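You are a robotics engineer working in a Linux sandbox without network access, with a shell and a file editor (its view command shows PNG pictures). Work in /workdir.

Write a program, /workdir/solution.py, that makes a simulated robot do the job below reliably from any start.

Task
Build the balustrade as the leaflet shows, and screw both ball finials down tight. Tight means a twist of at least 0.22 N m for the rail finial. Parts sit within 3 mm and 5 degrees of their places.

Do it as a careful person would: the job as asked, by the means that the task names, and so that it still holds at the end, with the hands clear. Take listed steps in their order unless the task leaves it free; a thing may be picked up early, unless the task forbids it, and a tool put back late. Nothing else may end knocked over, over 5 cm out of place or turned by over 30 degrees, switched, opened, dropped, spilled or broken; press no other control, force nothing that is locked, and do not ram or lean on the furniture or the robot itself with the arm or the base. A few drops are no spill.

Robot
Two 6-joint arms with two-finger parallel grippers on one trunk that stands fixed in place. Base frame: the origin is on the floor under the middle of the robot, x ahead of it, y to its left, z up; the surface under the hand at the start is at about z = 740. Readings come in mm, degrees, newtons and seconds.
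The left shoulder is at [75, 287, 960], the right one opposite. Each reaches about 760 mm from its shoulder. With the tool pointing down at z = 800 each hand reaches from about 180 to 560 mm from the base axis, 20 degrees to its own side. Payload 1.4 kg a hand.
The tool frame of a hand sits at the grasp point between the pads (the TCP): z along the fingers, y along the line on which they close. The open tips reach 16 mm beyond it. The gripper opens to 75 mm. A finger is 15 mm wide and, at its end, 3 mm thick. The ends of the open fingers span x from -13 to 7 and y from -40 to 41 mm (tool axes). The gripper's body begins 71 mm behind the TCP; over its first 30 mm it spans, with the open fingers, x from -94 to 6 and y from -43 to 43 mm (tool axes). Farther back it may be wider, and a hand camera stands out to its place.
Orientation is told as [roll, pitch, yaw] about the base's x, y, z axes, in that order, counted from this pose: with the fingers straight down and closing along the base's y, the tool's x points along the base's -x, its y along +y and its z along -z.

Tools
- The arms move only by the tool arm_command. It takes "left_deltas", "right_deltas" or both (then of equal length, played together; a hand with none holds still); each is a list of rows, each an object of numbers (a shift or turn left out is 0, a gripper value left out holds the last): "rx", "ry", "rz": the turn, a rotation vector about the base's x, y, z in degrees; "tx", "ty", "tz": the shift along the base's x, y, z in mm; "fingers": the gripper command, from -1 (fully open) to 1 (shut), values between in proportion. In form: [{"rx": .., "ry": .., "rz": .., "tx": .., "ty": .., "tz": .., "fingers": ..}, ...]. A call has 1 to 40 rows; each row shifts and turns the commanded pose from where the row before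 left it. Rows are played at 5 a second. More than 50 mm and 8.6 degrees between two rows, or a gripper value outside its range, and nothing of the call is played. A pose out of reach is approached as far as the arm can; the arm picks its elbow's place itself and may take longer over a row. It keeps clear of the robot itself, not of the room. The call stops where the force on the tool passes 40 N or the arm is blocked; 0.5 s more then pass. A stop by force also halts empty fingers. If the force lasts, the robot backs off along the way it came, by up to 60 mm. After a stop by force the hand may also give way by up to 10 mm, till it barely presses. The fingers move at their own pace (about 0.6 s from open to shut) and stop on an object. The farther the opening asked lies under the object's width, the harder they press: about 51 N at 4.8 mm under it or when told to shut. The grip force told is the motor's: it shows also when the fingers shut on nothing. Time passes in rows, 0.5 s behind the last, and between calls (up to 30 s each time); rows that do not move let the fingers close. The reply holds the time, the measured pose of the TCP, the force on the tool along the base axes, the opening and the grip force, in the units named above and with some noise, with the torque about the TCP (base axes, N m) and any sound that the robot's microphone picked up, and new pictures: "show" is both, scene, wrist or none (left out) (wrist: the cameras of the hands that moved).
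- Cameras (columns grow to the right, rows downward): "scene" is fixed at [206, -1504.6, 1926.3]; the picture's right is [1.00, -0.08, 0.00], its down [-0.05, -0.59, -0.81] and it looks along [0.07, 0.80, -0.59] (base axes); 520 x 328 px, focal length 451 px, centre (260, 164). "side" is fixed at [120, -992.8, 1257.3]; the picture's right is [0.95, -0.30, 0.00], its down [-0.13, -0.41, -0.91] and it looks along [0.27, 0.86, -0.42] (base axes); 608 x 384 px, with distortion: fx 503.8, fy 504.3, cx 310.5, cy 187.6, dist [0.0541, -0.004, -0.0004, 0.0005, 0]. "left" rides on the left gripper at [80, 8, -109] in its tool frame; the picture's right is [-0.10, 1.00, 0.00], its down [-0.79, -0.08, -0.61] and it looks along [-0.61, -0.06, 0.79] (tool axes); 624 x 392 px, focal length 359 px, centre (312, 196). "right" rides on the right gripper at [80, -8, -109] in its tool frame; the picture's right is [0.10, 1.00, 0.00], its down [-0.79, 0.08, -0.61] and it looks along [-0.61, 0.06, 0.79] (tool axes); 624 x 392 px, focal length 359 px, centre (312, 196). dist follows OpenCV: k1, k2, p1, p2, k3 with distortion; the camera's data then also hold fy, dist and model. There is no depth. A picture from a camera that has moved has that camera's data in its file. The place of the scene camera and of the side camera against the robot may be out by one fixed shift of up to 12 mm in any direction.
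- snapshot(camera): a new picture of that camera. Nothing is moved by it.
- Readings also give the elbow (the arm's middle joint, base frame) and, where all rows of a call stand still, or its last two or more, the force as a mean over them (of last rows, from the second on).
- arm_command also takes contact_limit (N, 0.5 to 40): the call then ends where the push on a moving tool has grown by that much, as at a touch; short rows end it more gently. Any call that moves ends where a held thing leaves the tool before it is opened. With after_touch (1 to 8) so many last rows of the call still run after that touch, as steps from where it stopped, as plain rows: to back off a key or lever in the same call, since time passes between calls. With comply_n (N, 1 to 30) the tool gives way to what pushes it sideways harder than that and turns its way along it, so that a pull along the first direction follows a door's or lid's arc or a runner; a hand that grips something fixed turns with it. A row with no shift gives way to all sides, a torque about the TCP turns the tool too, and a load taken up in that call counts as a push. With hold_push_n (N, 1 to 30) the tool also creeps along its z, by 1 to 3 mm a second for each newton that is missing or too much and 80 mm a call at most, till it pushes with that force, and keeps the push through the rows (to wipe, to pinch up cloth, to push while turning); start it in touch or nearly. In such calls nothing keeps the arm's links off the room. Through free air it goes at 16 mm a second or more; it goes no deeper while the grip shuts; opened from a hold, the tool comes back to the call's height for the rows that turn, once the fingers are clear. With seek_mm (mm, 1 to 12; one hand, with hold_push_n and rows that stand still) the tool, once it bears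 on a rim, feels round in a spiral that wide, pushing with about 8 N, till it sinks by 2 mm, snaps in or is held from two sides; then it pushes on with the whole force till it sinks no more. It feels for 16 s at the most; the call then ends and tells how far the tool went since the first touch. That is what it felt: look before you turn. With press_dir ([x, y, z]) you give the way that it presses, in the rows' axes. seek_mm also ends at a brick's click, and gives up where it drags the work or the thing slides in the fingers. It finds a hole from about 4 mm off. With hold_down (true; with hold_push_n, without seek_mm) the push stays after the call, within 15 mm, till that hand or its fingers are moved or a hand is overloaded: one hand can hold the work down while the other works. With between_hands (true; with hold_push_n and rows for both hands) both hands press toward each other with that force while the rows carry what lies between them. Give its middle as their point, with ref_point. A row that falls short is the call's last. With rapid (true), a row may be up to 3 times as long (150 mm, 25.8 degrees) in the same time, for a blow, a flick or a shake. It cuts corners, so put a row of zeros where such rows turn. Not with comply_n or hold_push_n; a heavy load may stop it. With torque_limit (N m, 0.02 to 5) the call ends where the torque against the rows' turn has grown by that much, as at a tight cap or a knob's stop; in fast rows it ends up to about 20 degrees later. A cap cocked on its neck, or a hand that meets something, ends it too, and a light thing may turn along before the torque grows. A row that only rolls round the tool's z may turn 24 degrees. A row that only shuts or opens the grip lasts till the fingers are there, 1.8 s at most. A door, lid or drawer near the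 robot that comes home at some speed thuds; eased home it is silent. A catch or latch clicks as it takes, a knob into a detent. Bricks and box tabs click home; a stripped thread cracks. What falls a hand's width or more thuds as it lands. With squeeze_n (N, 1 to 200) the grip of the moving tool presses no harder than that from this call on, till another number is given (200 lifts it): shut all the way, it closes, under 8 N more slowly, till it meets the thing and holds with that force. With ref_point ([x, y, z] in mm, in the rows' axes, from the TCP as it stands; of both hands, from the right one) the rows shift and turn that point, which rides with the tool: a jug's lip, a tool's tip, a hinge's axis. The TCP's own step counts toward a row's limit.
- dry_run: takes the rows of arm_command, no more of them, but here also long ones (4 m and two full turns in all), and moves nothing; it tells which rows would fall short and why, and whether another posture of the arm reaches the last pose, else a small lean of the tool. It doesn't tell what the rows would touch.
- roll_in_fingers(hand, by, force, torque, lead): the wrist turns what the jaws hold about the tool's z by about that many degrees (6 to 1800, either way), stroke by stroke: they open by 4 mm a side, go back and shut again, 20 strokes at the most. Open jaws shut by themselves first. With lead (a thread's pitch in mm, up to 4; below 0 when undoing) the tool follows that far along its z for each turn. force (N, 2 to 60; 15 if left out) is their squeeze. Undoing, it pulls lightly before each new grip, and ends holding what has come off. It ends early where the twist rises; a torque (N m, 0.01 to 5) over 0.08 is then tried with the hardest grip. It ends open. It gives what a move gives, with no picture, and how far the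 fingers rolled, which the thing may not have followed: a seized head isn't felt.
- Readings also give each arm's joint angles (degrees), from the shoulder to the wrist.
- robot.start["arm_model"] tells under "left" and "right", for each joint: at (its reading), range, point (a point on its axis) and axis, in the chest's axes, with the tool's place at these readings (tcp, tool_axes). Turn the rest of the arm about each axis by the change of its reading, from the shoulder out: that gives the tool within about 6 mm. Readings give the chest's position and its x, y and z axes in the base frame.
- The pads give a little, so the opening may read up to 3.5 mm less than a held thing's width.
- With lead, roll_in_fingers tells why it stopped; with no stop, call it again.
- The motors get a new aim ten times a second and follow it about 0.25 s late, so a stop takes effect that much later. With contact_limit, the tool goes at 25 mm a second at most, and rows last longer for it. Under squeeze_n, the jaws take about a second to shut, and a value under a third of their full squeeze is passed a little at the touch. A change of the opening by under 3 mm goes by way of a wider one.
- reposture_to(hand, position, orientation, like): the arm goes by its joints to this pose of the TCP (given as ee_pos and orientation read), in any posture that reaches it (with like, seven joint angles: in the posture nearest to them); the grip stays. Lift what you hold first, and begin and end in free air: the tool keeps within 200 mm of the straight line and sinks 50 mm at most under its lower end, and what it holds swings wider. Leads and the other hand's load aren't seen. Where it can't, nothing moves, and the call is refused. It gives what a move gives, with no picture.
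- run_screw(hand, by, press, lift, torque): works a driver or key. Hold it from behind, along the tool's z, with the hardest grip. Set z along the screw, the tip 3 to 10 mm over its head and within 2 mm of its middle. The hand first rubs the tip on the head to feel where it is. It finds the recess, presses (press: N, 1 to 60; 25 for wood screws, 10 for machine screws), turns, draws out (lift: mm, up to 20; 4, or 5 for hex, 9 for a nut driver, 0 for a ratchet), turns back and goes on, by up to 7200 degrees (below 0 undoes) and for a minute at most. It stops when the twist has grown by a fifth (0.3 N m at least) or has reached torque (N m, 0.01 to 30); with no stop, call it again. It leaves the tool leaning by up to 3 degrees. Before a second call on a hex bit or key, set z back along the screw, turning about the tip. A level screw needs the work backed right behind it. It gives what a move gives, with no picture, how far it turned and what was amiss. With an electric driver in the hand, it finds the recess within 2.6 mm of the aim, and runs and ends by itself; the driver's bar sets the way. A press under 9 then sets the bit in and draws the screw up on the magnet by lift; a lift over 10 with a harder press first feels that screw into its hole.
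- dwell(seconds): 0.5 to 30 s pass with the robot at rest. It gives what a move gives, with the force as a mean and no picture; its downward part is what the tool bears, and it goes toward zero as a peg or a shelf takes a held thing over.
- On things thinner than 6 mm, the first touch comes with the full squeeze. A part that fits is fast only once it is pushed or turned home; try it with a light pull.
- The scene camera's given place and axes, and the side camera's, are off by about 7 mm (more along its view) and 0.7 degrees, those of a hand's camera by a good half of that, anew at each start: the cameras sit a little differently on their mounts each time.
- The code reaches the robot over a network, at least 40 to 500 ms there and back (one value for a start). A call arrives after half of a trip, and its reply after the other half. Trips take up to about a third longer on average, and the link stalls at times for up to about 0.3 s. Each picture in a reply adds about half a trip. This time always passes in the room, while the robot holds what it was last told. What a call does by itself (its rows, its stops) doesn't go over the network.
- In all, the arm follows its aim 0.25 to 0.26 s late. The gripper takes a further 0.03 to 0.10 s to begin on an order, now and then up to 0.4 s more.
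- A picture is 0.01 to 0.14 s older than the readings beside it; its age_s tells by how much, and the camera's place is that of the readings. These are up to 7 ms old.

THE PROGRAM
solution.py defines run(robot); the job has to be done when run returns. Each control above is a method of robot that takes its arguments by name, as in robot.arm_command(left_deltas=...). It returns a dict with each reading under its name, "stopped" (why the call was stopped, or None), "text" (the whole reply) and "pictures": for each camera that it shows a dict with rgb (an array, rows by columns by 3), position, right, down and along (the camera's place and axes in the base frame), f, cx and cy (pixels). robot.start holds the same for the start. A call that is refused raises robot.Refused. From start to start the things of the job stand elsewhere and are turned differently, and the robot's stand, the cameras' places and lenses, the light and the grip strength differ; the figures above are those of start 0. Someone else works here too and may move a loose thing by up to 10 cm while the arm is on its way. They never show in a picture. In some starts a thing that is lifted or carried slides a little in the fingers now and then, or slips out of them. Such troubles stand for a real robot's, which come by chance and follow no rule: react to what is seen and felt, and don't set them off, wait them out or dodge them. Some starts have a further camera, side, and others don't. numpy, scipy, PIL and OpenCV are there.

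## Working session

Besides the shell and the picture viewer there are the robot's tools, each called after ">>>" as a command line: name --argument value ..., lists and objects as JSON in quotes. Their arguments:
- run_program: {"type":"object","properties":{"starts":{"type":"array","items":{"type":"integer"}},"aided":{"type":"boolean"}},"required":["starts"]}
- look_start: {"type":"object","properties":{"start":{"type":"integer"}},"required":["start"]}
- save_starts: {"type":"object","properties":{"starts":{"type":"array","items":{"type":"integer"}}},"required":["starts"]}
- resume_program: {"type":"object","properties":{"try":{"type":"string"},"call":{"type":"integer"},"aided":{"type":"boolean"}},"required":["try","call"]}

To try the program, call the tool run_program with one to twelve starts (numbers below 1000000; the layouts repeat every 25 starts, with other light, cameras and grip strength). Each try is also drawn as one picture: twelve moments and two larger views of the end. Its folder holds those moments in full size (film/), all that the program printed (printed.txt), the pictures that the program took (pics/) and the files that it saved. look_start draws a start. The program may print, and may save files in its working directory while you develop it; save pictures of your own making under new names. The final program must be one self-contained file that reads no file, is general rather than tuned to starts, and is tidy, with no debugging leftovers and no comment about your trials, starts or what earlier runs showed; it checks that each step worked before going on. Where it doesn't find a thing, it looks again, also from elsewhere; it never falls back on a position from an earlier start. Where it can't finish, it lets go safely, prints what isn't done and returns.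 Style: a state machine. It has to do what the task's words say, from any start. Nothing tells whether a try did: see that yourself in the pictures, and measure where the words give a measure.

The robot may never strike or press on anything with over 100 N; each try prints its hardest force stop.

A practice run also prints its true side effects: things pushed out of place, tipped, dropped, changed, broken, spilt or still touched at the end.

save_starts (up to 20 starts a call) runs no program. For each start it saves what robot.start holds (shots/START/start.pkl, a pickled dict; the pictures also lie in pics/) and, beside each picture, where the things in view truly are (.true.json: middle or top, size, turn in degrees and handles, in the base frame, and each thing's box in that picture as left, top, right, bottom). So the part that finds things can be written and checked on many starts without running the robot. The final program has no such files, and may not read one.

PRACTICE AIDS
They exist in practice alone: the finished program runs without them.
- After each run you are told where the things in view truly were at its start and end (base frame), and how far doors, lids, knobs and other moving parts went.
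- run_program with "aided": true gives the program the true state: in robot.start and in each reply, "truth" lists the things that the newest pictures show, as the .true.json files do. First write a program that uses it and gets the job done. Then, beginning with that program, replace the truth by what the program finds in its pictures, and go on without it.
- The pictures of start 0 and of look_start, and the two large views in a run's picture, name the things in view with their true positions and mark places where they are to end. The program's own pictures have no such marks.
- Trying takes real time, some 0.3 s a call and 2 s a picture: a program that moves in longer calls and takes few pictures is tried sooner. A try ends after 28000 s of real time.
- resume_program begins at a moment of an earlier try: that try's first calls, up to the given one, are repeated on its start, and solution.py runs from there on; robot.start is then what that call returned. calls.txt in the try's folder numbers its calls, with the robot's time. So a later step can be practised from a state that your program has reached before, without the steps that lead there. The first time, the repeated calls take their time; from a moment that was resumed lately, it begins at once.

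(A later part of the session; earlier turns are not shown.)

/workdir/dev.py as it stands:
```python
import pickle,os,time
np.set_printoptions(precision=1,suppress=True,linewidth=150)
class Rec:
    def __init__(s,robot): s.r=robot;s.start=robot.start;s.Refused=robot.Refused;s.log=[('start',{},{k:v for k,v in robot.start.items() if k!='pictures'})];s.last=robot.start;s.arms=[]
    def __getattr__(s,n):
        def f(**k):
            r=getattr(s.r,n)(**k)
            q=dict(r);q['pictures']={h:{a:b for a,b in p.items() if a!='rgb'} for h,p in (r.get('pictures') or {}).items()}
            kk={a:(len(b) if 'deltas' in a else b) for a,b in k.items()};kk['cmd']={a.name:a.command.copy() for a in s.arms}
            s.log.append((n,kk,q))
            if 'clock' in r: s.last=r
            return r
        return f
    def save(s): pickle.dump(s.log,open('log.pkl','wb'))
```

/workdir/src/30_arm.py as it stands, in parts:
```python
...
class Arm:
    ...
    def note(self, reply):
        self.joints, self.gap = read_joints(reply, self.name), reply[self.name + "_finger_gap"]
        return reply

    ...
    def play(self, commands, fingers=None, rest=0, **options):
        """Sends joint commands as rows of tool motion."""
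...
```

```bash
cd /workdir; ls; wc -l src/*.py dev.py e4.py fake.py; cat src/10_geometry.py src/20_kinematics.py
```

```text
ba0.py
ba1.py
ba2.py
dev.py
dev_common.py
e1.py
e2.py
e3.py
e4.py
fake.py
kin.py
mont.py
pics
runs
shots
solution.py
src
start0
t1.py
t10.py
t11.py
t12.py
t13.py
t2.py
t3.py
t4.py
t5.py
t6.py
t7.py
t8.py
t9.py
tools.py
v
  112 src/10_geometry.py
  130 src/20_kinematics.py
  197 src/30_arm.py
   14 dev.py
   49 e4.py
   21 fake.py
  523 total
import base64
import lzma
from dataclasses import dataclass, field

import cv2
import numpy as np
from scipy import ndimage
from scipy.optimize import least_squares
from scipy.spatial import cKDTree
from scipy.spatial.transform import Rotation

cv2.setNumThreads(1)


class Trouble(Exception):
    """A step did not work; the state machine decides what to do next."""


# ---------------------------------------------------------------- geometry

EX, EY, UP = np.eye(3)
FLAT = EX + EY
TABLE_Z, BOARD_Z = 740.0, 755.0
TOOL_DOWN = np.diag([-1.0, 1.0, -1.0])


def norm(v):
    return np.linalg.norm(v, axis=-1)


def unit(v):
    return v / np.maximum(norm(v), 1e-9)[..., None]


def angle_between(a, b):
    return np.degrees(np.arccos(np.clip(np.sum(unit(a) * unit(b), -1), -1, 1)))


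def heading(v):
    return np.degrees(np.arctan2(v[..., 1], v[..., 0]))


def turn(vector):
    return Rotation.from_rotvec(np.radians(vector)).as_matrix()


def turn_vector(matrix):
    return np.degrees(Rotation.from_matrix(matrix).as_rotvec())


def about(axis, degrees):
    """Turns about coordinate axis 0, 1 or 2, for any array of angles."""
    c, s = np.cos(np.radians(degrees)), np.sin(np.radians(degrees))
    i, j = (axis + 1) % 3, (axis + 2) % 3
    matrix = np.zeros(np.shape(degrees) + (3, 3))
    matrix[..., axis, axis] = 1
    matrix[..., i, i] = matrix[..., j, j] = c
    matrix[..., j, i], matrix[..., i, j] = s, -s
    return matrix


def apply(matrix, v):
    return (matrix @ np.asarray(v, float)[..., None])[..., 0]


def inverse(matrix):
    return np.swapaxes(matrix, -1, -2)


def upright_on(axis):
    """The smallest turn that takes the vertical to this axis."""
    across = np.cross(UP, axis)
    return turn(angle_between(UP, axis) * (unit(across) if norm(across) > 1e-6 else EX))


def tool_axes(azimuth, lean):
    """Fingers down, leaning so that they point ahead along the azimuth."""
    return about(2, azimuth) @ about(1, -np.asarray(lean, float)) @ TOOL_DOWN


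@dataclass
class Solid:
    """A box whose upright edges are rounded; a cylinder where the radius fills it."""
    centre: np.ndarray
    half: tuple
    radius: float = 0.0
    axes: np.ndarray = field(default_factory=lambda: np.eye(3))

    def distance(self, points):
        d = np.abs((points - self.centre) @ self.axes) - self.half
        x, y, z = d[..., 0] + self.radius, d[..., 1] + self.radius, d[..., 2]
        side = np.hypot(np.maximum(x, 0), np.maximum(y, 0)) + np.minimum(np.maximum(x, y), 0) - self.radius
        return np.hypot(np.maximum(side, 0), np.maximum(z, 0)) + np.minimum(np.maximum(side, z), 0)


def cylinder(centre, radius, height, axis=UP):
    return Solid(np.asarray(centre, float), (radius, radius, height / 2), radius, upright_on(axis))


def clearance(balls, solids, enough=60.0):
    """Least distance to the solids for each set of balls (x, y, z, radius); capped at `enough`."""
    least = np.full(len(balls), enough)
    low, high = (balls[..., :3] - balls[..., 3:]).min(1), (balls[..., :3] + balls[..., 3:]).max(1)
    for solid in solids:
        reach = np.abs(solid.axes) @ solid.half + enough
        near = ((solid.centre + reach > low) & (solid.centre - reach < high)).all(1)
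        if near.any():
            some = balls[near]
            least[near] = np.minimum(least[near], (solid.distance(some[..., :3]) - some[..., 3]).min(1))
    return least


# ---------------------------------------------------------------- the arms' build

SIDES = {"left": 1, "right": -1}
JOINT_AXES = (2, 1, 1, 1, 0, 2)
LINKS = np.array([[20, 0, 0], [0, 0, 264], [245, 0, 60], [0, 0, -74], [0, 0, 0], [-44, 0, -166.3]])
JOINT_LOW = np.array([-148.0, -88, -88, -178, -88, -118])
JOINT_HIGH = np.array([148.0, 118, 85, -2, 88, 118])
FRICTION = np.array([0.35, 0.8, 0.95, 0.9, 1.05, 1.03])    # degrees by which a moving joint trails its command
SAG = np.array([0, 0, 0.3, -0.1, 0.08, 0])
LASH = np.array([-0.15, -0.05, -0.03, -0.06, -0.16, -0.2])
STIFFNESS = np.array([1.4, 1.4, 1.4, 0.175, 0.175, 0.175])  # N m per degree
CAMERA_AXES = Rotation.from_matrix([[-0.0974, -0.787, -0.6093], [0.9953, -0.0772, -0.0595],
                                    [-0.0002, -0.6121, 0.7908]]).as_matrix()
CAMERA_PLACE = np.array([80.0, 7.9, -109.9])
FULL_GAP = 75.0

# Balls (x, y, z, radius) that fill a hand, in tool axes; a finger's y counts from its inner face.
FINGER_BALLS = np.array(
    [[x, thick / 2, z, max(thick / 2, 2.5)]
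     for z, back, thick, count in [(13.5, -2, 3, 2), (8, -7, 4, 3), (1, -13, 5, 3), (-7, -17, 6, 3), (-16, -22, 8, 3),
                                   (-28, -30, 13, 3), (-42, -46, 19, 3), (-58, -94, 24, 5)]
     for x in np.linspace(back + max(thick / 2, 2.5), 7.5 - max(thick / 2, 2.5), count)])
PALM_BALLS = np.array(
    [[x, y, -78, 12] for x in (-84, -64, -44, -24, -4) for y in (-33, -11, 11, 33)]
    + [[-44, 0, z, 31] for z in (-105, -135, -165)] + [[-78, 0, -98, 20]]
    + [[x, x / 11, -123, 8] for x in (-5, 10, 25, 40, 55)] + [[87, 8, -121, 21]], float)
ROBOT_BODY = [Solid(np.array([-20.0, 0, 862]), (175, 425, 38)), cylinder([-120, 0, 1300], 45, 800),
              cylinder([60, 300, 950], 55, 130), cylinder([60, -300, 950], 55, 130)]


class Build:
    """One arm's kinematics, with the errors of its joint readings, its camera's mount and its stand."""

    # joint offsets, camera shift and turn, stand shift and turn, joint flex per N m
    USUAL = np.r_[np.zeros(18), 0, 0.04, 0.1, 0.5, 0.65, 0]
    SPREAD = np.r_[2, 1, 1, 4, 2, 2, 4, 3, 4, 0.6, 0.6, 0.6, 2, 2, 2, 0.5, 0.5, 0.3, 1e-3, 0.05, 0.1, 0.3, 0.3, 1e-3]

    def __init__(self, side, errors=USUAL):
        self.side, self.errors = side, errors
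        mirror = np.diag([1.0, side, 1.0])
        self.camera_place = mirror @ CAMERA_PLACE + errors[6:9]
        self.camera_axes = mirror @ CAMERA_AXES @ np.diag([side, 1.0, 1.0]) @ turn(errors[9:12])
        self.root = np.array([60.0, 300.0 * side, 960.0]) + errors[12:15]
        self.root_axes = turn(errors[15:18])

    def chain(self, angles):
        """Places and axes of the six joints and of the tool, for true joint angles."""
        place, axes = np.broadcast_to(self.root, angles.shape[:-1] + (3,)), self.root_axes
        places, frames = [place], []
        for j in range(6):
            axes = axes @ about(JOINT_AXES[j], angles[..., j])
            place = place + axes @ LINKS[j]
            places.append(place)
            frames.append(axes)
        return places, frames + [axes @ TOOL_DOWN]

    def misreading(self, joints, way=0.0):
        """True minus read joint angles: a fixed offset, bending under the arm's weight, and backlash."""
        places, frames = self.chain(joints)
        weights = [((places[1] + places[2]) / 2, 1.47), ((places[2] + places[3]) / 2, 0.98),
                   ((places[3] + places[4]) / 2, 0.47), (places[4] - 20 * frames[4][..., 2], 0.4),
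                   (places[6] + frames[6] @ [-44, 0, -100], 0.7)]
        torque = np.zeros(joints.shape)
        for j in range(1, 5):
            lever = sum(mass * (place - places[j]) for place, mass in weights[j - 1:])
            axis = frames[j][..., JOINT_AXES[j]]
            torque[..., j] = 9.81e-3 * (lever[..., 0] * axis[..., 1] - lever[..., 1] * axis[..., 0])
        return self.errors[:6] + self.errors[18:] * torque + LASH * way

    def tool(self, joints, way=0.0):
        places, frames = self.chain(joints + self.misreading(joints, way))
        return places[6], frames[6]

    def camera(self, joints, way=0.0):
        place, axes = self.tool(joints, way)
        return place + axes @ self.camera_place, axes @ self.camera_axes

    def solve(self, place, axes):
        """The joint readings that put the tool at a pose; NaN where it is out of reach."""
        wrist = (place - 44 * axes[..., 0] - 166.3 * axes[..., 2] - self.root) @ self.root_axes
        yaw = heading(wrist)
        m = about(2, -yaw) @ self.root_axes.T @ axes @ TOOL_DOWN
        pitch = np.arctan2(m[..., 0, 2], m[..., 2, 2])
        out = np.hypot(wrist[..., 0], wrist[..., 1]) - 20 + 74 * np.sin(pitch)
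        up = wrist[..., 2] + 74 * np.cos(pitch)
        span, upper, fore = np.hypot(out, up), 264.0, np.hypot(245, 60)
        with np.errstate(invalid="ignore"):
            shoulder = np.arctan2(out, up) - np.arccos((upper ** 2 + span ** 2 - fore ** 2) / (2 * upper * span))
            elbow = np.arccos((span ** 2 - upper ** 2 - fore ** 2) / (2 * upper * fore)) - np.arctan2(245, 60)
        angles = np.degrees(np.stack([np.radians(yaw), shoulder, elbow, pitch - shoulder - elbow,
                                      np.arcsin(np.clip(-m[..., 1, 2], -1, 1)),
                                      np.arctan2(m[..., 1, 0], m[..., 1, 1])], -1))
        return angles - self.misreading(angles)

    def jacobian(self, joints):
        """Tool motion (m and rad) per radian of each joint."""
        places, frames = self.chain(joints)
        axes = np.array([frames[j][:, JOINT_AXES[j]] for j in range(6)])
        return np.vstack([np.cross(axes, places[6] - np.array(places[:6])).T / 1000, axes.T])

    def balls(self, joints, gap, load=()):
        """Balls that fill the hand, its load and the arm, for each row of joints; the fingers come first."""
        places, frames = self.chain(joints + self.misreading(joints))
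        finger = FINGER_BALLS + [0, gap / 2, 0, 0]
        hand = np.vstack([finger, finger * [1, -1, 1, 1], PALM_BALLS * [1, self.side, 1, 1], np.reshape(load, (-1, 4))])
        arm = [(places[4] + 55 * frames[3][..., 0], 38), (places[4] + 30 * frames[3][..., 2], 36), (places[3], 40)]
        arm += [(places[3] + share * (places[2] - places[3]), 38) for share in (0.2, 0.4, 0.6, 0.8, 1.0)]
        centres = np.concatenate([places[6][:, None] + hand[:, :3] @ inverse(frames[6]),
                                  np.stack([centre for centre, _ in arm], 1)], 1)
        radii = np.r_[hand[:, 3], [radius for _, radius in arm]]
        return np.concatenate([centres, np.broadcast_to(radii[:, None], centres.shape[:2] + (1,))], -1)


def joint_room(joints):
    """Degrees to the nearest end of a joint's range; negative out of reach."""
    return np.nan_to_num(np.minimum(joints - JOINT_LOW, JOINT_HIGH - joints).min(-1), nan=-99.0)


IDEAL = {name: Build(side, np.zeros(24)) for name, side in SIDES.items()}


def read_joints(reply, name):
    """Joint readings in this program's convention, sharpened by the finer reading of the tool's place."""
    q, side = reply[name + "_joint angles"], SIDES[name]
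    joints = np.array([-side * q[0], q[1], q[3] - 90, q[4] - 90, side * (q[5] - 90), side * q[6]])
    jacobian = IDEAL[name].jacobian(joints)[:3] * np.radians(1000)
    miss = reply[name + "_ee_pos"] - IDEAL[name].tool(joints)[0]
    return joints + jacobian.T @ np.linalg.solve(jacobian @ jacobian.T + 9 * np.eye(3), miss)
```

```bash
cd /workdir; cat src/30_arm.py dev.py e4.py fake.py
```

```text
# ---------------------------------------------------------------- moving an arm

RANDOM = np.random.default_rng(0)
OPEN, SHUT = -1.0, 1.0


@dataclass(eq=False)
class View:
    """A hand camera's picture, with the joint readings it was taken at."""
    arm: "Arm"
    rgb: np.ndarray
    focal: float
    joints: np.ndarray
    way: np.ndarray
    gap: float

    def camera(self):
        return self.arm.build.camera(self.joints, self.way)

    def lens(self):
        rows, columns = self.rgb.shape[:2]
        return np.array([[self.focal, 0, (columns - 1) / 2], [0, self.focal, (rows - 1) / 2], [0, 0, 1]])

    def rays(self, pixels):
        """Directions in the camera's axes."""
        return unit(np.c_[pixels, np.ones(len(pixels))] @ np.linalg.inv(self.lens()).T)

    def pixels(self, points):
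        place, axes = self.camera()
        seen = (points - place) @ axes @ self.lens().T
        return seen[..., :2] / np.maximum(seen[..., 2:], 1e-3)


class Arm:
    """Plans in joint space, and leads the soft joints by as much as their friction holds them back."""

    def __init__(self, robot, name):
        self.robot, self.name, self.build = robot, name, Build(SIDES[name])
        self.other = None
        self.load = np.zeros((0, 4))
        self.way, self.trim = np.zeros(6), np.zeros(6)
        self.note(robot.start)
        self.command, self.goal = self.joints.copy(), self.joints.copy()

    def note(self, reply):
        self.joints, self.gap = read_joints(reply, self.name), reply[self.name + "_finger_gap"]
        return reply

    def leaning(self):
        """The side of its backlash on which each joint rests."""
        return np.clip((self.command - self.joints) / 0.5, -1, 1)

    def pose(self):
        return self.build.tool(self.joints, self.leaning())

    def aimed_pose(self):
        return self.build.tool(self.goal)

    def picture(self):
        shot = self.note(self.robot.snapshot(camera=self.name))["pictures"][self.name]
        return View(self, shot["rgb"], shot["f"], self.joints, self.leaning(), self.gap)

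    def anchor(self):
        """Commands the pose the arm is in, after a call that left the commanded pose unknown."""
        place, axes = IDEAL[self.name].tool(self.joints)
        self.command, self.goal, self.trim = self.joints.copy(), self.joints.copy(), np.zeros(6)
        try:
            self.note(self.robot.reposture_to(
                hand=self.name, position=place.tolist(),
                orientation=Rotation.from_matrix(axes @ TOOL_DOWN).as_euler("xyz", degrees=True).tolist()))
        except self.robot.Refused:
            pass

    def play(self, commands, fingers=None, rest=0, **options):
        """Sends joint commands as rows of tool motion."""
        path = np.vstack([self.command, commands])
        places, axes = IDEAL[self.name].tool(path)
        counts = 1 + np.maximum(norm(np.diff(places, axis=0)) / 46, norm(turn_vector(axes[1:] @ inverse(axes[:-1]))) / 8)
        path = np.vstack([path[0]] + [np.linspace(a, b, int(n) + 1)[1:] for a, b, n in zip(path, path[1:], counts)])
        path = np.vstack([path] + [path[-1]] * rest)
        places, axes = IDEAL[self.name].tool(path)
        steps = np.c_[np.diff(places, axis=0), turn_vector(axes[1:] @ inverse(axes[:-1]))]
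        rows = [dict(zip(("tx", "ty", "tz", "rx", "ry", "rz"), step)) for step in steps.tolist()]
        if fingers is not None:
            rows[0]["fingers"] = float(fingers)
        for first in range(0, len(rows), 40):
            reply = self.note(self.robot.arm_command(**{self.name + "_deltas": rows[first:first + 40]}, **options))
            self.command = path[min(first + 40, len(rows))]
            if reply["stopped"] or "out of reach" in reply["text"]:
                self.anchor()
                raise Trouble(f"the {self.name} arm was held up: {reply['stopped'] or 'out of reach'}")
        return reply

    def follow(self, goals, push=None, **options):
        """Takes the joints through these readings; `push` is a force (N) for the tool to press with."""
        if joint_room(goals).min() < -2:
            raise Trouble(f"the {self.name} arm cannot go that way")
        extra = 0 if push is None else self.build.jacobian(self.goal)[:3].T @ push / STIFFNESS
        commands = []
        for goal in goals:
            self.way = np.where(np.abs(goal - self.goal) > 0.03, np.sign(goal - self.goal), self.way)
            self.goal = goal
            commands.append(goal + FRICTION * self.way - SAG + self.trim + extra)
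        return self.play(np.clip(commands, JOINT_LOW, JOINT_HIGH), **options)

    def slide(self, place, axes=None, step=12.0, **options):
        """A straight move of the tool, `step` mm a row."""
        start, start_axes = self.aimed_pose()
        twist = np.zeros(3) if axes is None else turn_vector(axes @ start_axes.T)
        shares = np.linspace(0, 1, 2 + int(max(norm(place - start) / step, norm(twist) / 4)))[1:, None]
        return self.follow(self.build.solve(start + shares * (place - start), turn(shares * twist) @ start_axes), **options)

    def settle(self, place, axes, back, tolerance=0.8, tries=5):
        """Comes in from `back` again and again, with the command trimmed each time, until the tool rests on the spot."""
        goal = self.build.solve(place, axes)
        run_up = goal - self.build.solve(place + back, axes)
        way = np.where(run_up < 0, -1.0, 1.0)
        swing = way * np.maximum(0.8 - np.abs(run_up), 0)
        path = (goal - np.outer([1, 1, 1, 0.75, 0.5, 0.25, 0.1, 0], run_up)
                - np.outer([0, 1, 1, 0.5, 0, 0, 0, 0], swing))
        along = unit(back)
        for attempt in range(tries):
            self.follow(path, rest=1)
            miss = self.pose()[0] - place
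            if norm(miss - miss @ along * along) < tolerance and abs(miss @ along) < 2 * tolerance:
                break
            if attempt + 1 < tries:
                self.trim = np.clip(self.trim + (0.9 if attempt == 0 else 0.6) * self.shortfall(), -4, 4)
        return miss

    def shortfall(self):
        return self.goal - self.joints - LASH * self.leaning()

    def grip(self, fingers, **options):
        self.play([self.command], fingers=fingers, **options)
        return self.gap

    def open_to(self, gap):
        return self.grip(np.clip(1 - 2 * gap / FULL_GAP, OPEN, SHUT))

    def room(self, joints, solids, gap=None, load=None):
        """Clearance of the arm from the solids, the robot's body and the other arm, for each row of joints."""
        balls = self.build.balls(joints, self.gap if gap is None else gap, self.load if load is None else load)
        least = clearance(balls, solids + ROBOT_BODY)
        theirs = self.other.build.balls(self.other.joints[None], self.other.gap, self.other.load)[0]
        near = np.flatnonzero((norm(balls[:, -8:, None, :3] - theirs[-8:, :3]).min((1, 2)) < 520))
        for size in np.unique(np.ceil(theirs[:, 3] / 14)) if len(near) else ():
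            group = theirs[np.ceil(theirs[:, 3] / 14) == size]
            apart = cKDTree(group[:, :3]).query(balls[near, :, :3], distance_upper_bound=150)[0]
            least[near] = np.minimum(least[near], (apart - balls[near, :, 3]).min(1) - group[:, 3].max() - 5)
        return least

    def travel(self, goal, solids, margin=25.0, **options):
        """Moves through free air to a goal in joint space, along the shortest clear curve of many tried."""
        start, count = self.goal, 900
        s = np.linspace(0, 1, 41)[:, None]
        weights = np.c_[(1 - s) ** 3, 3 * s * (1 - s) ** 2, 3 * s * s * (1 - s), s ** 3]
        bend = (RANDOM.normal(size=(count, 1, 6)) + 0.7 * RANDOM.normal(size=(count, 2, 6))) * [14, 18, 18, 22, 18, 24]
        bend = (bend + [0, -14, -16, 10, 0, 0]) * np.linspace(0, 1.8, count)[:, None, None]
        shares = RANDOM.uniform([-0.1, 0.5], [0.5, 1.1], (count, 2))[..., None]
        shares[0, :, 0] = 1 / 3, 2 / 3
        inner = np.clip(start + shares * (goal - start) + bend, JOINT_LOW + 2, JOINT_HIGH - 2)
        curves = weights @ np.concatenate([np.tile(start, (count, 1, 1)), inner, np.tile(goal, (count, 1, 1))], 1)
        ends = self.room(np.array([start, goal]), solids) - 1
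        for batch in np.split(curves, [1, 10] + list(range(40, count, 60))):
            places = self.build.chain(batch)[0][6]
            gone = np.c_[np.zeros(len(batch)), np.cumsum(norm(np.diff(places, axis=1)), axis=1)]
            needed = np.minimum(margin, np.minimum(ends[0] + 0.25 * gone, ends[1] + 0.25 * (gone[:, -1:] - gone)))
            clear = (self.room(batch.reshape(-1, 6), solids).reshape(gone.shape) >= needed).all(1)
            if clear.any():
                return self.run_along(batch[np.argmin(np.where(clear, gone[:, -1], np.inf))], **options)
        raise Trouble(f"the {self.name} arm finds no clear way")

    def run_along(self, curve, speed=1.0, **options):
        places, axes = self.build.tool(curve)
        rows = np.max([norm(np.diff(places, axis=0)) / 36, norm(turn_vector(axes[1:] @ inverse(axes[:-1]))) / 6.5,
                       np.abs(np.diff(curve, axis=0)).max(1) / 7], axis=0) / speed
        rows = np.r_[0, np.cumsum(rows + 1e-6)]
        t = np.linspace(0, 1, int(1.2 * rows[-1]) + 3)[1:]
        eased = (0.6 * t + 0.4 * t * t * (3 - 2 * t)) * rows[-1]
        self.trim = np.zeros(6)
        return self.follow(np.column_stack([np.interp(eased, rows, joint) for joint in curve.T]), **options)

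    def viewpoints(self, target, distances, spots, solids, margin=25.0):
        """Clear poses from which the camera has the target at one of these spots (tangents off its axis)."""
        radial = heading(target - self.build.root)
        azimuth, lean, distance, spot = (grid.ravel() for grid in np.meshgrid(
            radial + np.arange(-100, 101, 12.5), np.arange(-20, 71, 10), distances, np.arange(len(spots))))
        axes = tool_axes(azimuth, lean)
        sight = apply(axes @ self.build.camera_axes, unit(np.c_[spots, np.ones(len(spots))])[spot])
        eye = target - sight * distance[:, None]
        joints = self.build.solve(eye - axes @ self.build.camera_place, axes)
        keep = np.flatnonzero(joint_room(joints) > 5)
        keep = keep[self.room(joints[keep], solids) > margin]
        return joints[keep], eye[keep]


import pickle,os,time
np.set_printoptions(precision=1,suppress=True,linewidth=150)
class Rec:
    def __init__(s,robot): s.r=robot;s.start=robot.start;s.Refused=robot.Refused;s.log=[('start',{},{k:v for k,v in robot.start.items() if k!='pictures'})];s.last=robot.start;s.arms=[]
    def __getattr__(s,n):
        def f(**k):
            r=getattr(s.r,n)(**k)
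            q=dict(r);q['pictures']={h:{a:b for a,b in p.items() if a!='rgb'} for h,p in (r.get('pictures') or {}).items()}
            kk={a:(len(b) if 'deltas' in a else b) for a,b in k.items()};kk['cmd']={a.name:a.command.copy() for a in s.arms}
            s.log.append((n,kk,q))
            if 'clock' in r: s.last=r
            return r
        return f
    def save(s): pickle.dump(s.log,open('log.pkl','wb'))
def survey_joints(side):
    return np.array([[-10, 10, 5, -20, -30, 85], [25, 0, 20, -25, -40, 105], [0, 0, 5, -15, 5, 10], [-65, 0, 20, -15, 40, -95], [-30, -5, 25, -35, 45, -100], [-10, 25, -25, -15, 0, -105], [20, 20, -15, -10, 20, -105], [20, 30, -20, -10, 40, -80], [40, -10, 15, -10, 5, 0]])*[side,1,1,1,side,side]
def truth_solids(T):
    S=[Solid(np.array([400,0,700.]),(900,1200,62))]
    for t in T:
        c=np.array(t['centre']);s=np.array(t['size']);A=about(2,t['yaw'])
        if 'base' in t['name']:
            S+=[Solid(c*FLAT+760*UP,(158,65,20),0,A)]+[cylinder(c+A@[x,0,0],12,209) for x in(-126,126)]
        elif 'top rail' in t['name']: S.append(Solid(c,s/2,0,A))
        elif 'plain' in t['name']: S+=[cylinder(c,8,164),cylinder(c*FLAT+775*UP,45,40)]
        else: S.append(cylinder(c,30,s.max()))
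    # leaflet: beyond the right-hand board
    rods=np.array(T[4]['centre']);A=about(2,-45 if rods[1]>500 else 0)
    S.append(Solid(rods*FLAT+A@[340,-690,870],(170,260,150),0,A))
    return S
def run(robot):
    robot=Rec(robot)
    try: main(robot)
    finally: robot.save()
def main(robot):
    k=int(os.getcwd().split('start')[-1]);rng=np.random.default_rng(k)
    L,R=robot.arms=[Arm(robot,h) for h in SIDES];L.other,R.other=R,L
    park=lambda A:np.array([70*A.build.side,-10,-10,-20,0,0.])
    for A in(L,R): A.anchor()
    for A in(L,R):
        A.travel(park(A),truth_solids(robot.last['truth']),fingers=SHUT)
    for A in(L,R):
        S=truth_solids(robot.last['truth'])
        for q in survey_joints(A.build.side):
            try: A.travel(q*1.,S,35,rest=1);A.picture()
            except Trouble as e: print(e)
        n=0
        for it in range(200):
            T=robot.last['truth'];S=truth_solids(T)
            w=np.array([3.5]+[1]*15)*[(4 if t['tilt']>5 else 1)*(2 if t['name'] in('top rail','rail finial') else 1) for t in T]
            t=T[rng.choice(16,p=w/w.sum())];p=np.array(t['centre'])
            if 'base' in t['name']: p=p*FLAT+about(2,t['yaw'])@[[126,0,940],[-126,0,940],[0,0,780],[63,0,780],[-63,0,780]][rng.integers(5)]
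            if 'plain' in t['name']: p=p+70*UP
            if 'top rail' in t['name']: p=p+about(2,t['yaw'])@[rng.choice([-126,0,126]),0,0]
            if norm((p-A.build.root)[:2])>760: continue
            spot=[rng.uniform(-.55,.55),rng.uniform(-.4,-.15)]
            J,eye=A.viewpoints(p,[rng.uniform(130,260) if rng.random()<.7 else rng.uniform(260,400)],[spot],S,38)
            if not len(J): continue
            cost=np.abs(J-A.goal).max(1)/50+rng.gumbel(size=len(J))*-1+eye[:,2]/100*(rng.random()<.5)
            try: A.travel(J[cost.argmin()],S,38,speed=1.15,rest=1,fingers=rng.choice([-1,-1,-1,1,1,rng.uniform(-1,1)]))
            except Trouble as e: print(e);continue
            A.picture();n+=1
            if n==36: break
        A.travel(park(A),S,35)
import pickle,sys,numpy as np,importlib.util,json,os,time
from kin import *
class Fake:
    class Refused(Exception): pass
    def __init__(s,n):
        s.start=pickle.load(open(f'/workdir/shots/{n}/start.pkl','rb'));s.start['truth']=json.load(open(f'/workdir/shots/{n}/pics/000_scene.true.json'))['things'];s.st=dict(s.start);s.t=0
        s.pose={h:fk(h,canon(h,s.start[h+'_joint angles'])) for h in('left','right')}
    def arm_command(s,show='none',**k):
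        for h in s.pose:
            for r in k.get(h+'_deltas',[]):
                d=np.array([r.get(x,0) for x in('tx','ty','tz')]);w=[r.get(x,0) for x in('rx','ry','rz')]
                assert np.linalg.norm(d)<=50 and np.linalg.norm(w)<=8.6,(d,w)
                p,R=s.pose[h];s.pose[h]=p+d,rv(w)@R;s.t+=.2
            a=ik(h,*s.pose[h]);g=1 if h=='left' else -1
            s.st[h+'_joint angles']=[-g*a[0],a[1],0,a[2]+90,a[3]+90,g*a[4]+90,g*a[5]];s.st[h+'_ee_pos']=s.pose[h][0].tolist()
        s.t+=.8;s.st['clock']=s.t
        return dict(s.st)
    def __getattr__(s,n): return lambda **k:dict(s.st)
sp=importlib.util.spec_from_file_location('sol','/workdir/solution.py');m=importlib.util.module_from_spec(sp);sys.modules['sol']=m;sp.loader.exec_module(m)
for n in sys.argv[1:]:
    os.makedirs(f'/tmp/start{n}',exist_ok=True);os.chdir(f'/tmp/start{n}');f=Fake(int(n));t=time.time();m.run(f);print(n,'time',f.t,'cpu',time.time()-t)
```

```bash
cd /workdir; python3 - <<'E'
import re
s=open('src/30_arm.py').read()
s=s.replace('''self.note(self.robot.snapshot(camera=self.name))["pictures"][self.name]''','''self.play([self.command], show="wrist")["pictures"][self.name]''')
open('src/30_arm.py','w').write(s)
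s=open('e4.py').read()
s=s.replace("w=np.array([3.5]+[1]*15)*[","w=np.array([3.5 if 'base' in t['name'] else 1 for t in T])*[").replace("rng.choice(16,p","rng.choice(len(T),p")
s=s.replace("rods=np.array(T[4]['centre']);","rods=np.mean([t['centre'] for t in T if 'plain' in t['name']],0);")
open('e4.py','w').write(s)
s=open('fake.py').read()
s=s.replace("        return dict(s.st)\n    def __getattr__","        s.st['pictures']=s.start['pictures']\n        return dict(s.st)\n    def __getattr__")
open('fake.py','w').write(s)
E
cat src/10_geometry.py src/20_kinematics.py src/30_arm.py dev.py e4.py > solution.py; python3 fake.py 0 14; cat shots/0/pics/000_scene.true.json | head -c 1500; ls runs
```

```text
0 time 514.5999999999871 cpu 20.520199060440063
14 time 454.7999999999898 cpu 7.031829357147217
{"time_s": 0.0, "things": [{"name": "balustrade base", "centre": [389.0, -48.0, 844.0], "size": [316.0, 130.0, 209.0], "yaw": 93.0, "tilt": 0, "foot_top_z": [740.0, 949.0], "box": [254, 142, 296, 215]}, {"name": "post foot cover", "centre": [319.0, 243.0, 764.0], "size": [50.0, 50.0, 18.0], "yaw": 120.0, "tilt": 0, "foot_top_z": [755.0, 773.0]}, {"name": "post foot cover", "centre": [211.0, 284.0, 764.0], "size": [50.0, 50.0, 18.0], "yaw": 46.0, "tilt": 0, "foot_top_z": [755.0, 773.0], "box": [224, 139, 234, 147]}, {"name": "plain baluster", "centre": [454.0, 360.0, 837.0], "size": [12.0, 12.0, 164.0], "yaw": -85.0, "tilt": 0, "foot_top_z": [755.0, 919.0]}, {"name": "plain baluster", "centre": [459.0, 300.0, 837.0], "size": [12.0, 12.0, 164.0], "yaw": -85.0, "tilt": 0, "foot_top_z": [755.0, 919.0], "box": [279, 118, 282, 136]}, {"name": "plain baluster", "centre": [464.0, 241.0, 837.0], "size": [12.0, 12.0, 164.0], "yaw": -85.0, "tilt": 0, "foot_top_z": [755.0, 919.0], "box": [282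, 117, 285, 143]}, {"name": "baluster sleeve", "centre": [558.0, 90.0, 763.0], "size": [23.0, 23.0, 46.0], "yaw": -71.0, "tilt": 0, "foot_top_z": [740.0, 786.0], "box": [305, 157, 311, 168]}, {"name": "baluster cup", "centre": [313.0, 430.0, 755.0], "size": [38.0, 38.0, 30.0], "yaw": -69.0, "tilt": 0, "foot_top_z": [740.0, 770.0]}, {"name": "baluster sleeve", "centre": [184.0, -18.0, 763.0], "size": [23.0, 23.0, 46.0], "yaw": -103.0, "tilt": 0, "foot_top_z": [740.0, 786.0], "box": [222, 176, 228, 188003_start0
004_start0
004_start2
005_start2
006_start102
006_start127
006_start152
006_start177
006_start2
006_start202
006_start227
006_start252
006_start27
006_start277
006_start52
006_start77
007_start0
007_start2
008_start0
008_start1
008_start10
008_start11
008_start2
008_start3
008_start4
008_start5
008_start6
008_start7
008_start8
008_start9
```

View /workdir/start0/pics/000_side.png

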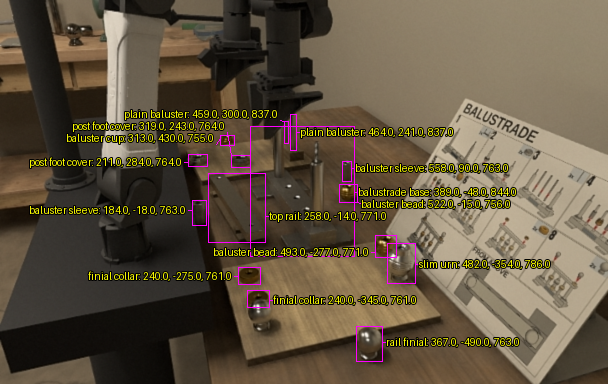

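>>> run_program --starts '[0]' --aided true

```text
start 0: the program ran to its end; ended at 500 s after 190 calls; force stops 1, the hardest at 40 N; side effects: none; picture: runs/009_start0/film.png
truly, at the start (base frame, mm): balustrade base middle [389.0, -48.0, 844.0], turned 93.0 degrees; post foot cover middle [319.0, 243.0, 764.0], turned 120.0 degrees; post foot cover middle [211.0, 284.0, 764.0], turned 46.0 degrees; plain baluster middle [454.0, 360.0, 837.0], turned -85.0 degrees; plain baluster middle [459.0, 300.0, 837.0], turned -85.0 degrees; plain baluster middle [464.0, 241.0, 837.0], turned -85.0 degrees; baluster sleeve middle [558.0, 90.0, 763.0], turned -71.0 degrees; baluster cup middle [313.0, 430.0, 755.0], turned -69.0 degrees; baluster sleeve middle [184.0, -18.0, 763.0], turned -103.0 degrees; baluster bead middle [522.0, -15.0, 756.0], turned -40.0 degrees; baluster bead middle [493.0, -277.0, 771.0], turned 75.0 degrees; slim urn middle [482.0, -354.0, 786.0], turned 59.0 degrees; top rail middle [258.0, -14.0, 771.0], turned -84.0 degrees; finial collar middle [240.0, -275.0, 761.0], turned -90.0 degrees; finial collar middle [240.0, -345.0, 761.0], turned -90.0 degrees; rail finial middle [367.0, -490.0, 763.0], turned -150.0 degrees
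truly, at the end (base frame, mm): balustrade base middle [389.0, -48.0, 844.0], turned 93.0 degrees; post foot cover middle [314.0, 247.0, 764.0], turned 122.0 degrees; post foot cover middle [205.0, 284.0, 764.0], turned 48.0 degrees; plain baluster middle [442.0, 374.0, 837.0], turned -83.0 degrees; plain baluster middle [451.0, 309.0, 837.0], turned -83.0 degrees; plain baluster middle [458.0, 250.0, 837.0], turned -83.0 degrees; baluster sleeve middle [558.0, 90.0, 763.0], turned -71.0 degrees; baluster cup middle [313.0, 430.0, 755.0], turned -69.0 degrees; baluster sleeve middle [184.0, -18.0, 763.0], turned -103.0 degrees; baluster bead middle [522.0, -15.0, 756.0], turned -40.0 degrees; baluster bead middle [493.0, -277.0, 771.0], turned 75.0 degrees; slim urn middle [482.0, -354.0, 786.0], turned 59.0 degrees; top rail middle [258.0, -14.0, 771.0], turned -84.0 degrees; finial collar middle [240.0, -275.0, 761.0], turned -90.0 degrees; finial collar middle [240.0, -345.0, 761.0], turned -90.0 degrees; rail finial middle [367.0, -490.0, 763.0], turned -150.0 degrees
the left arm was held up: stopped in row 9 (left hand): the force on the tool passed its limit at 40 N (the readings are from after the stop); the commanded pose is now the measured one
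the left arm was held up: stopped in row 40 (left hand): the arm was blocked; the commanded pose is now the measured one
```

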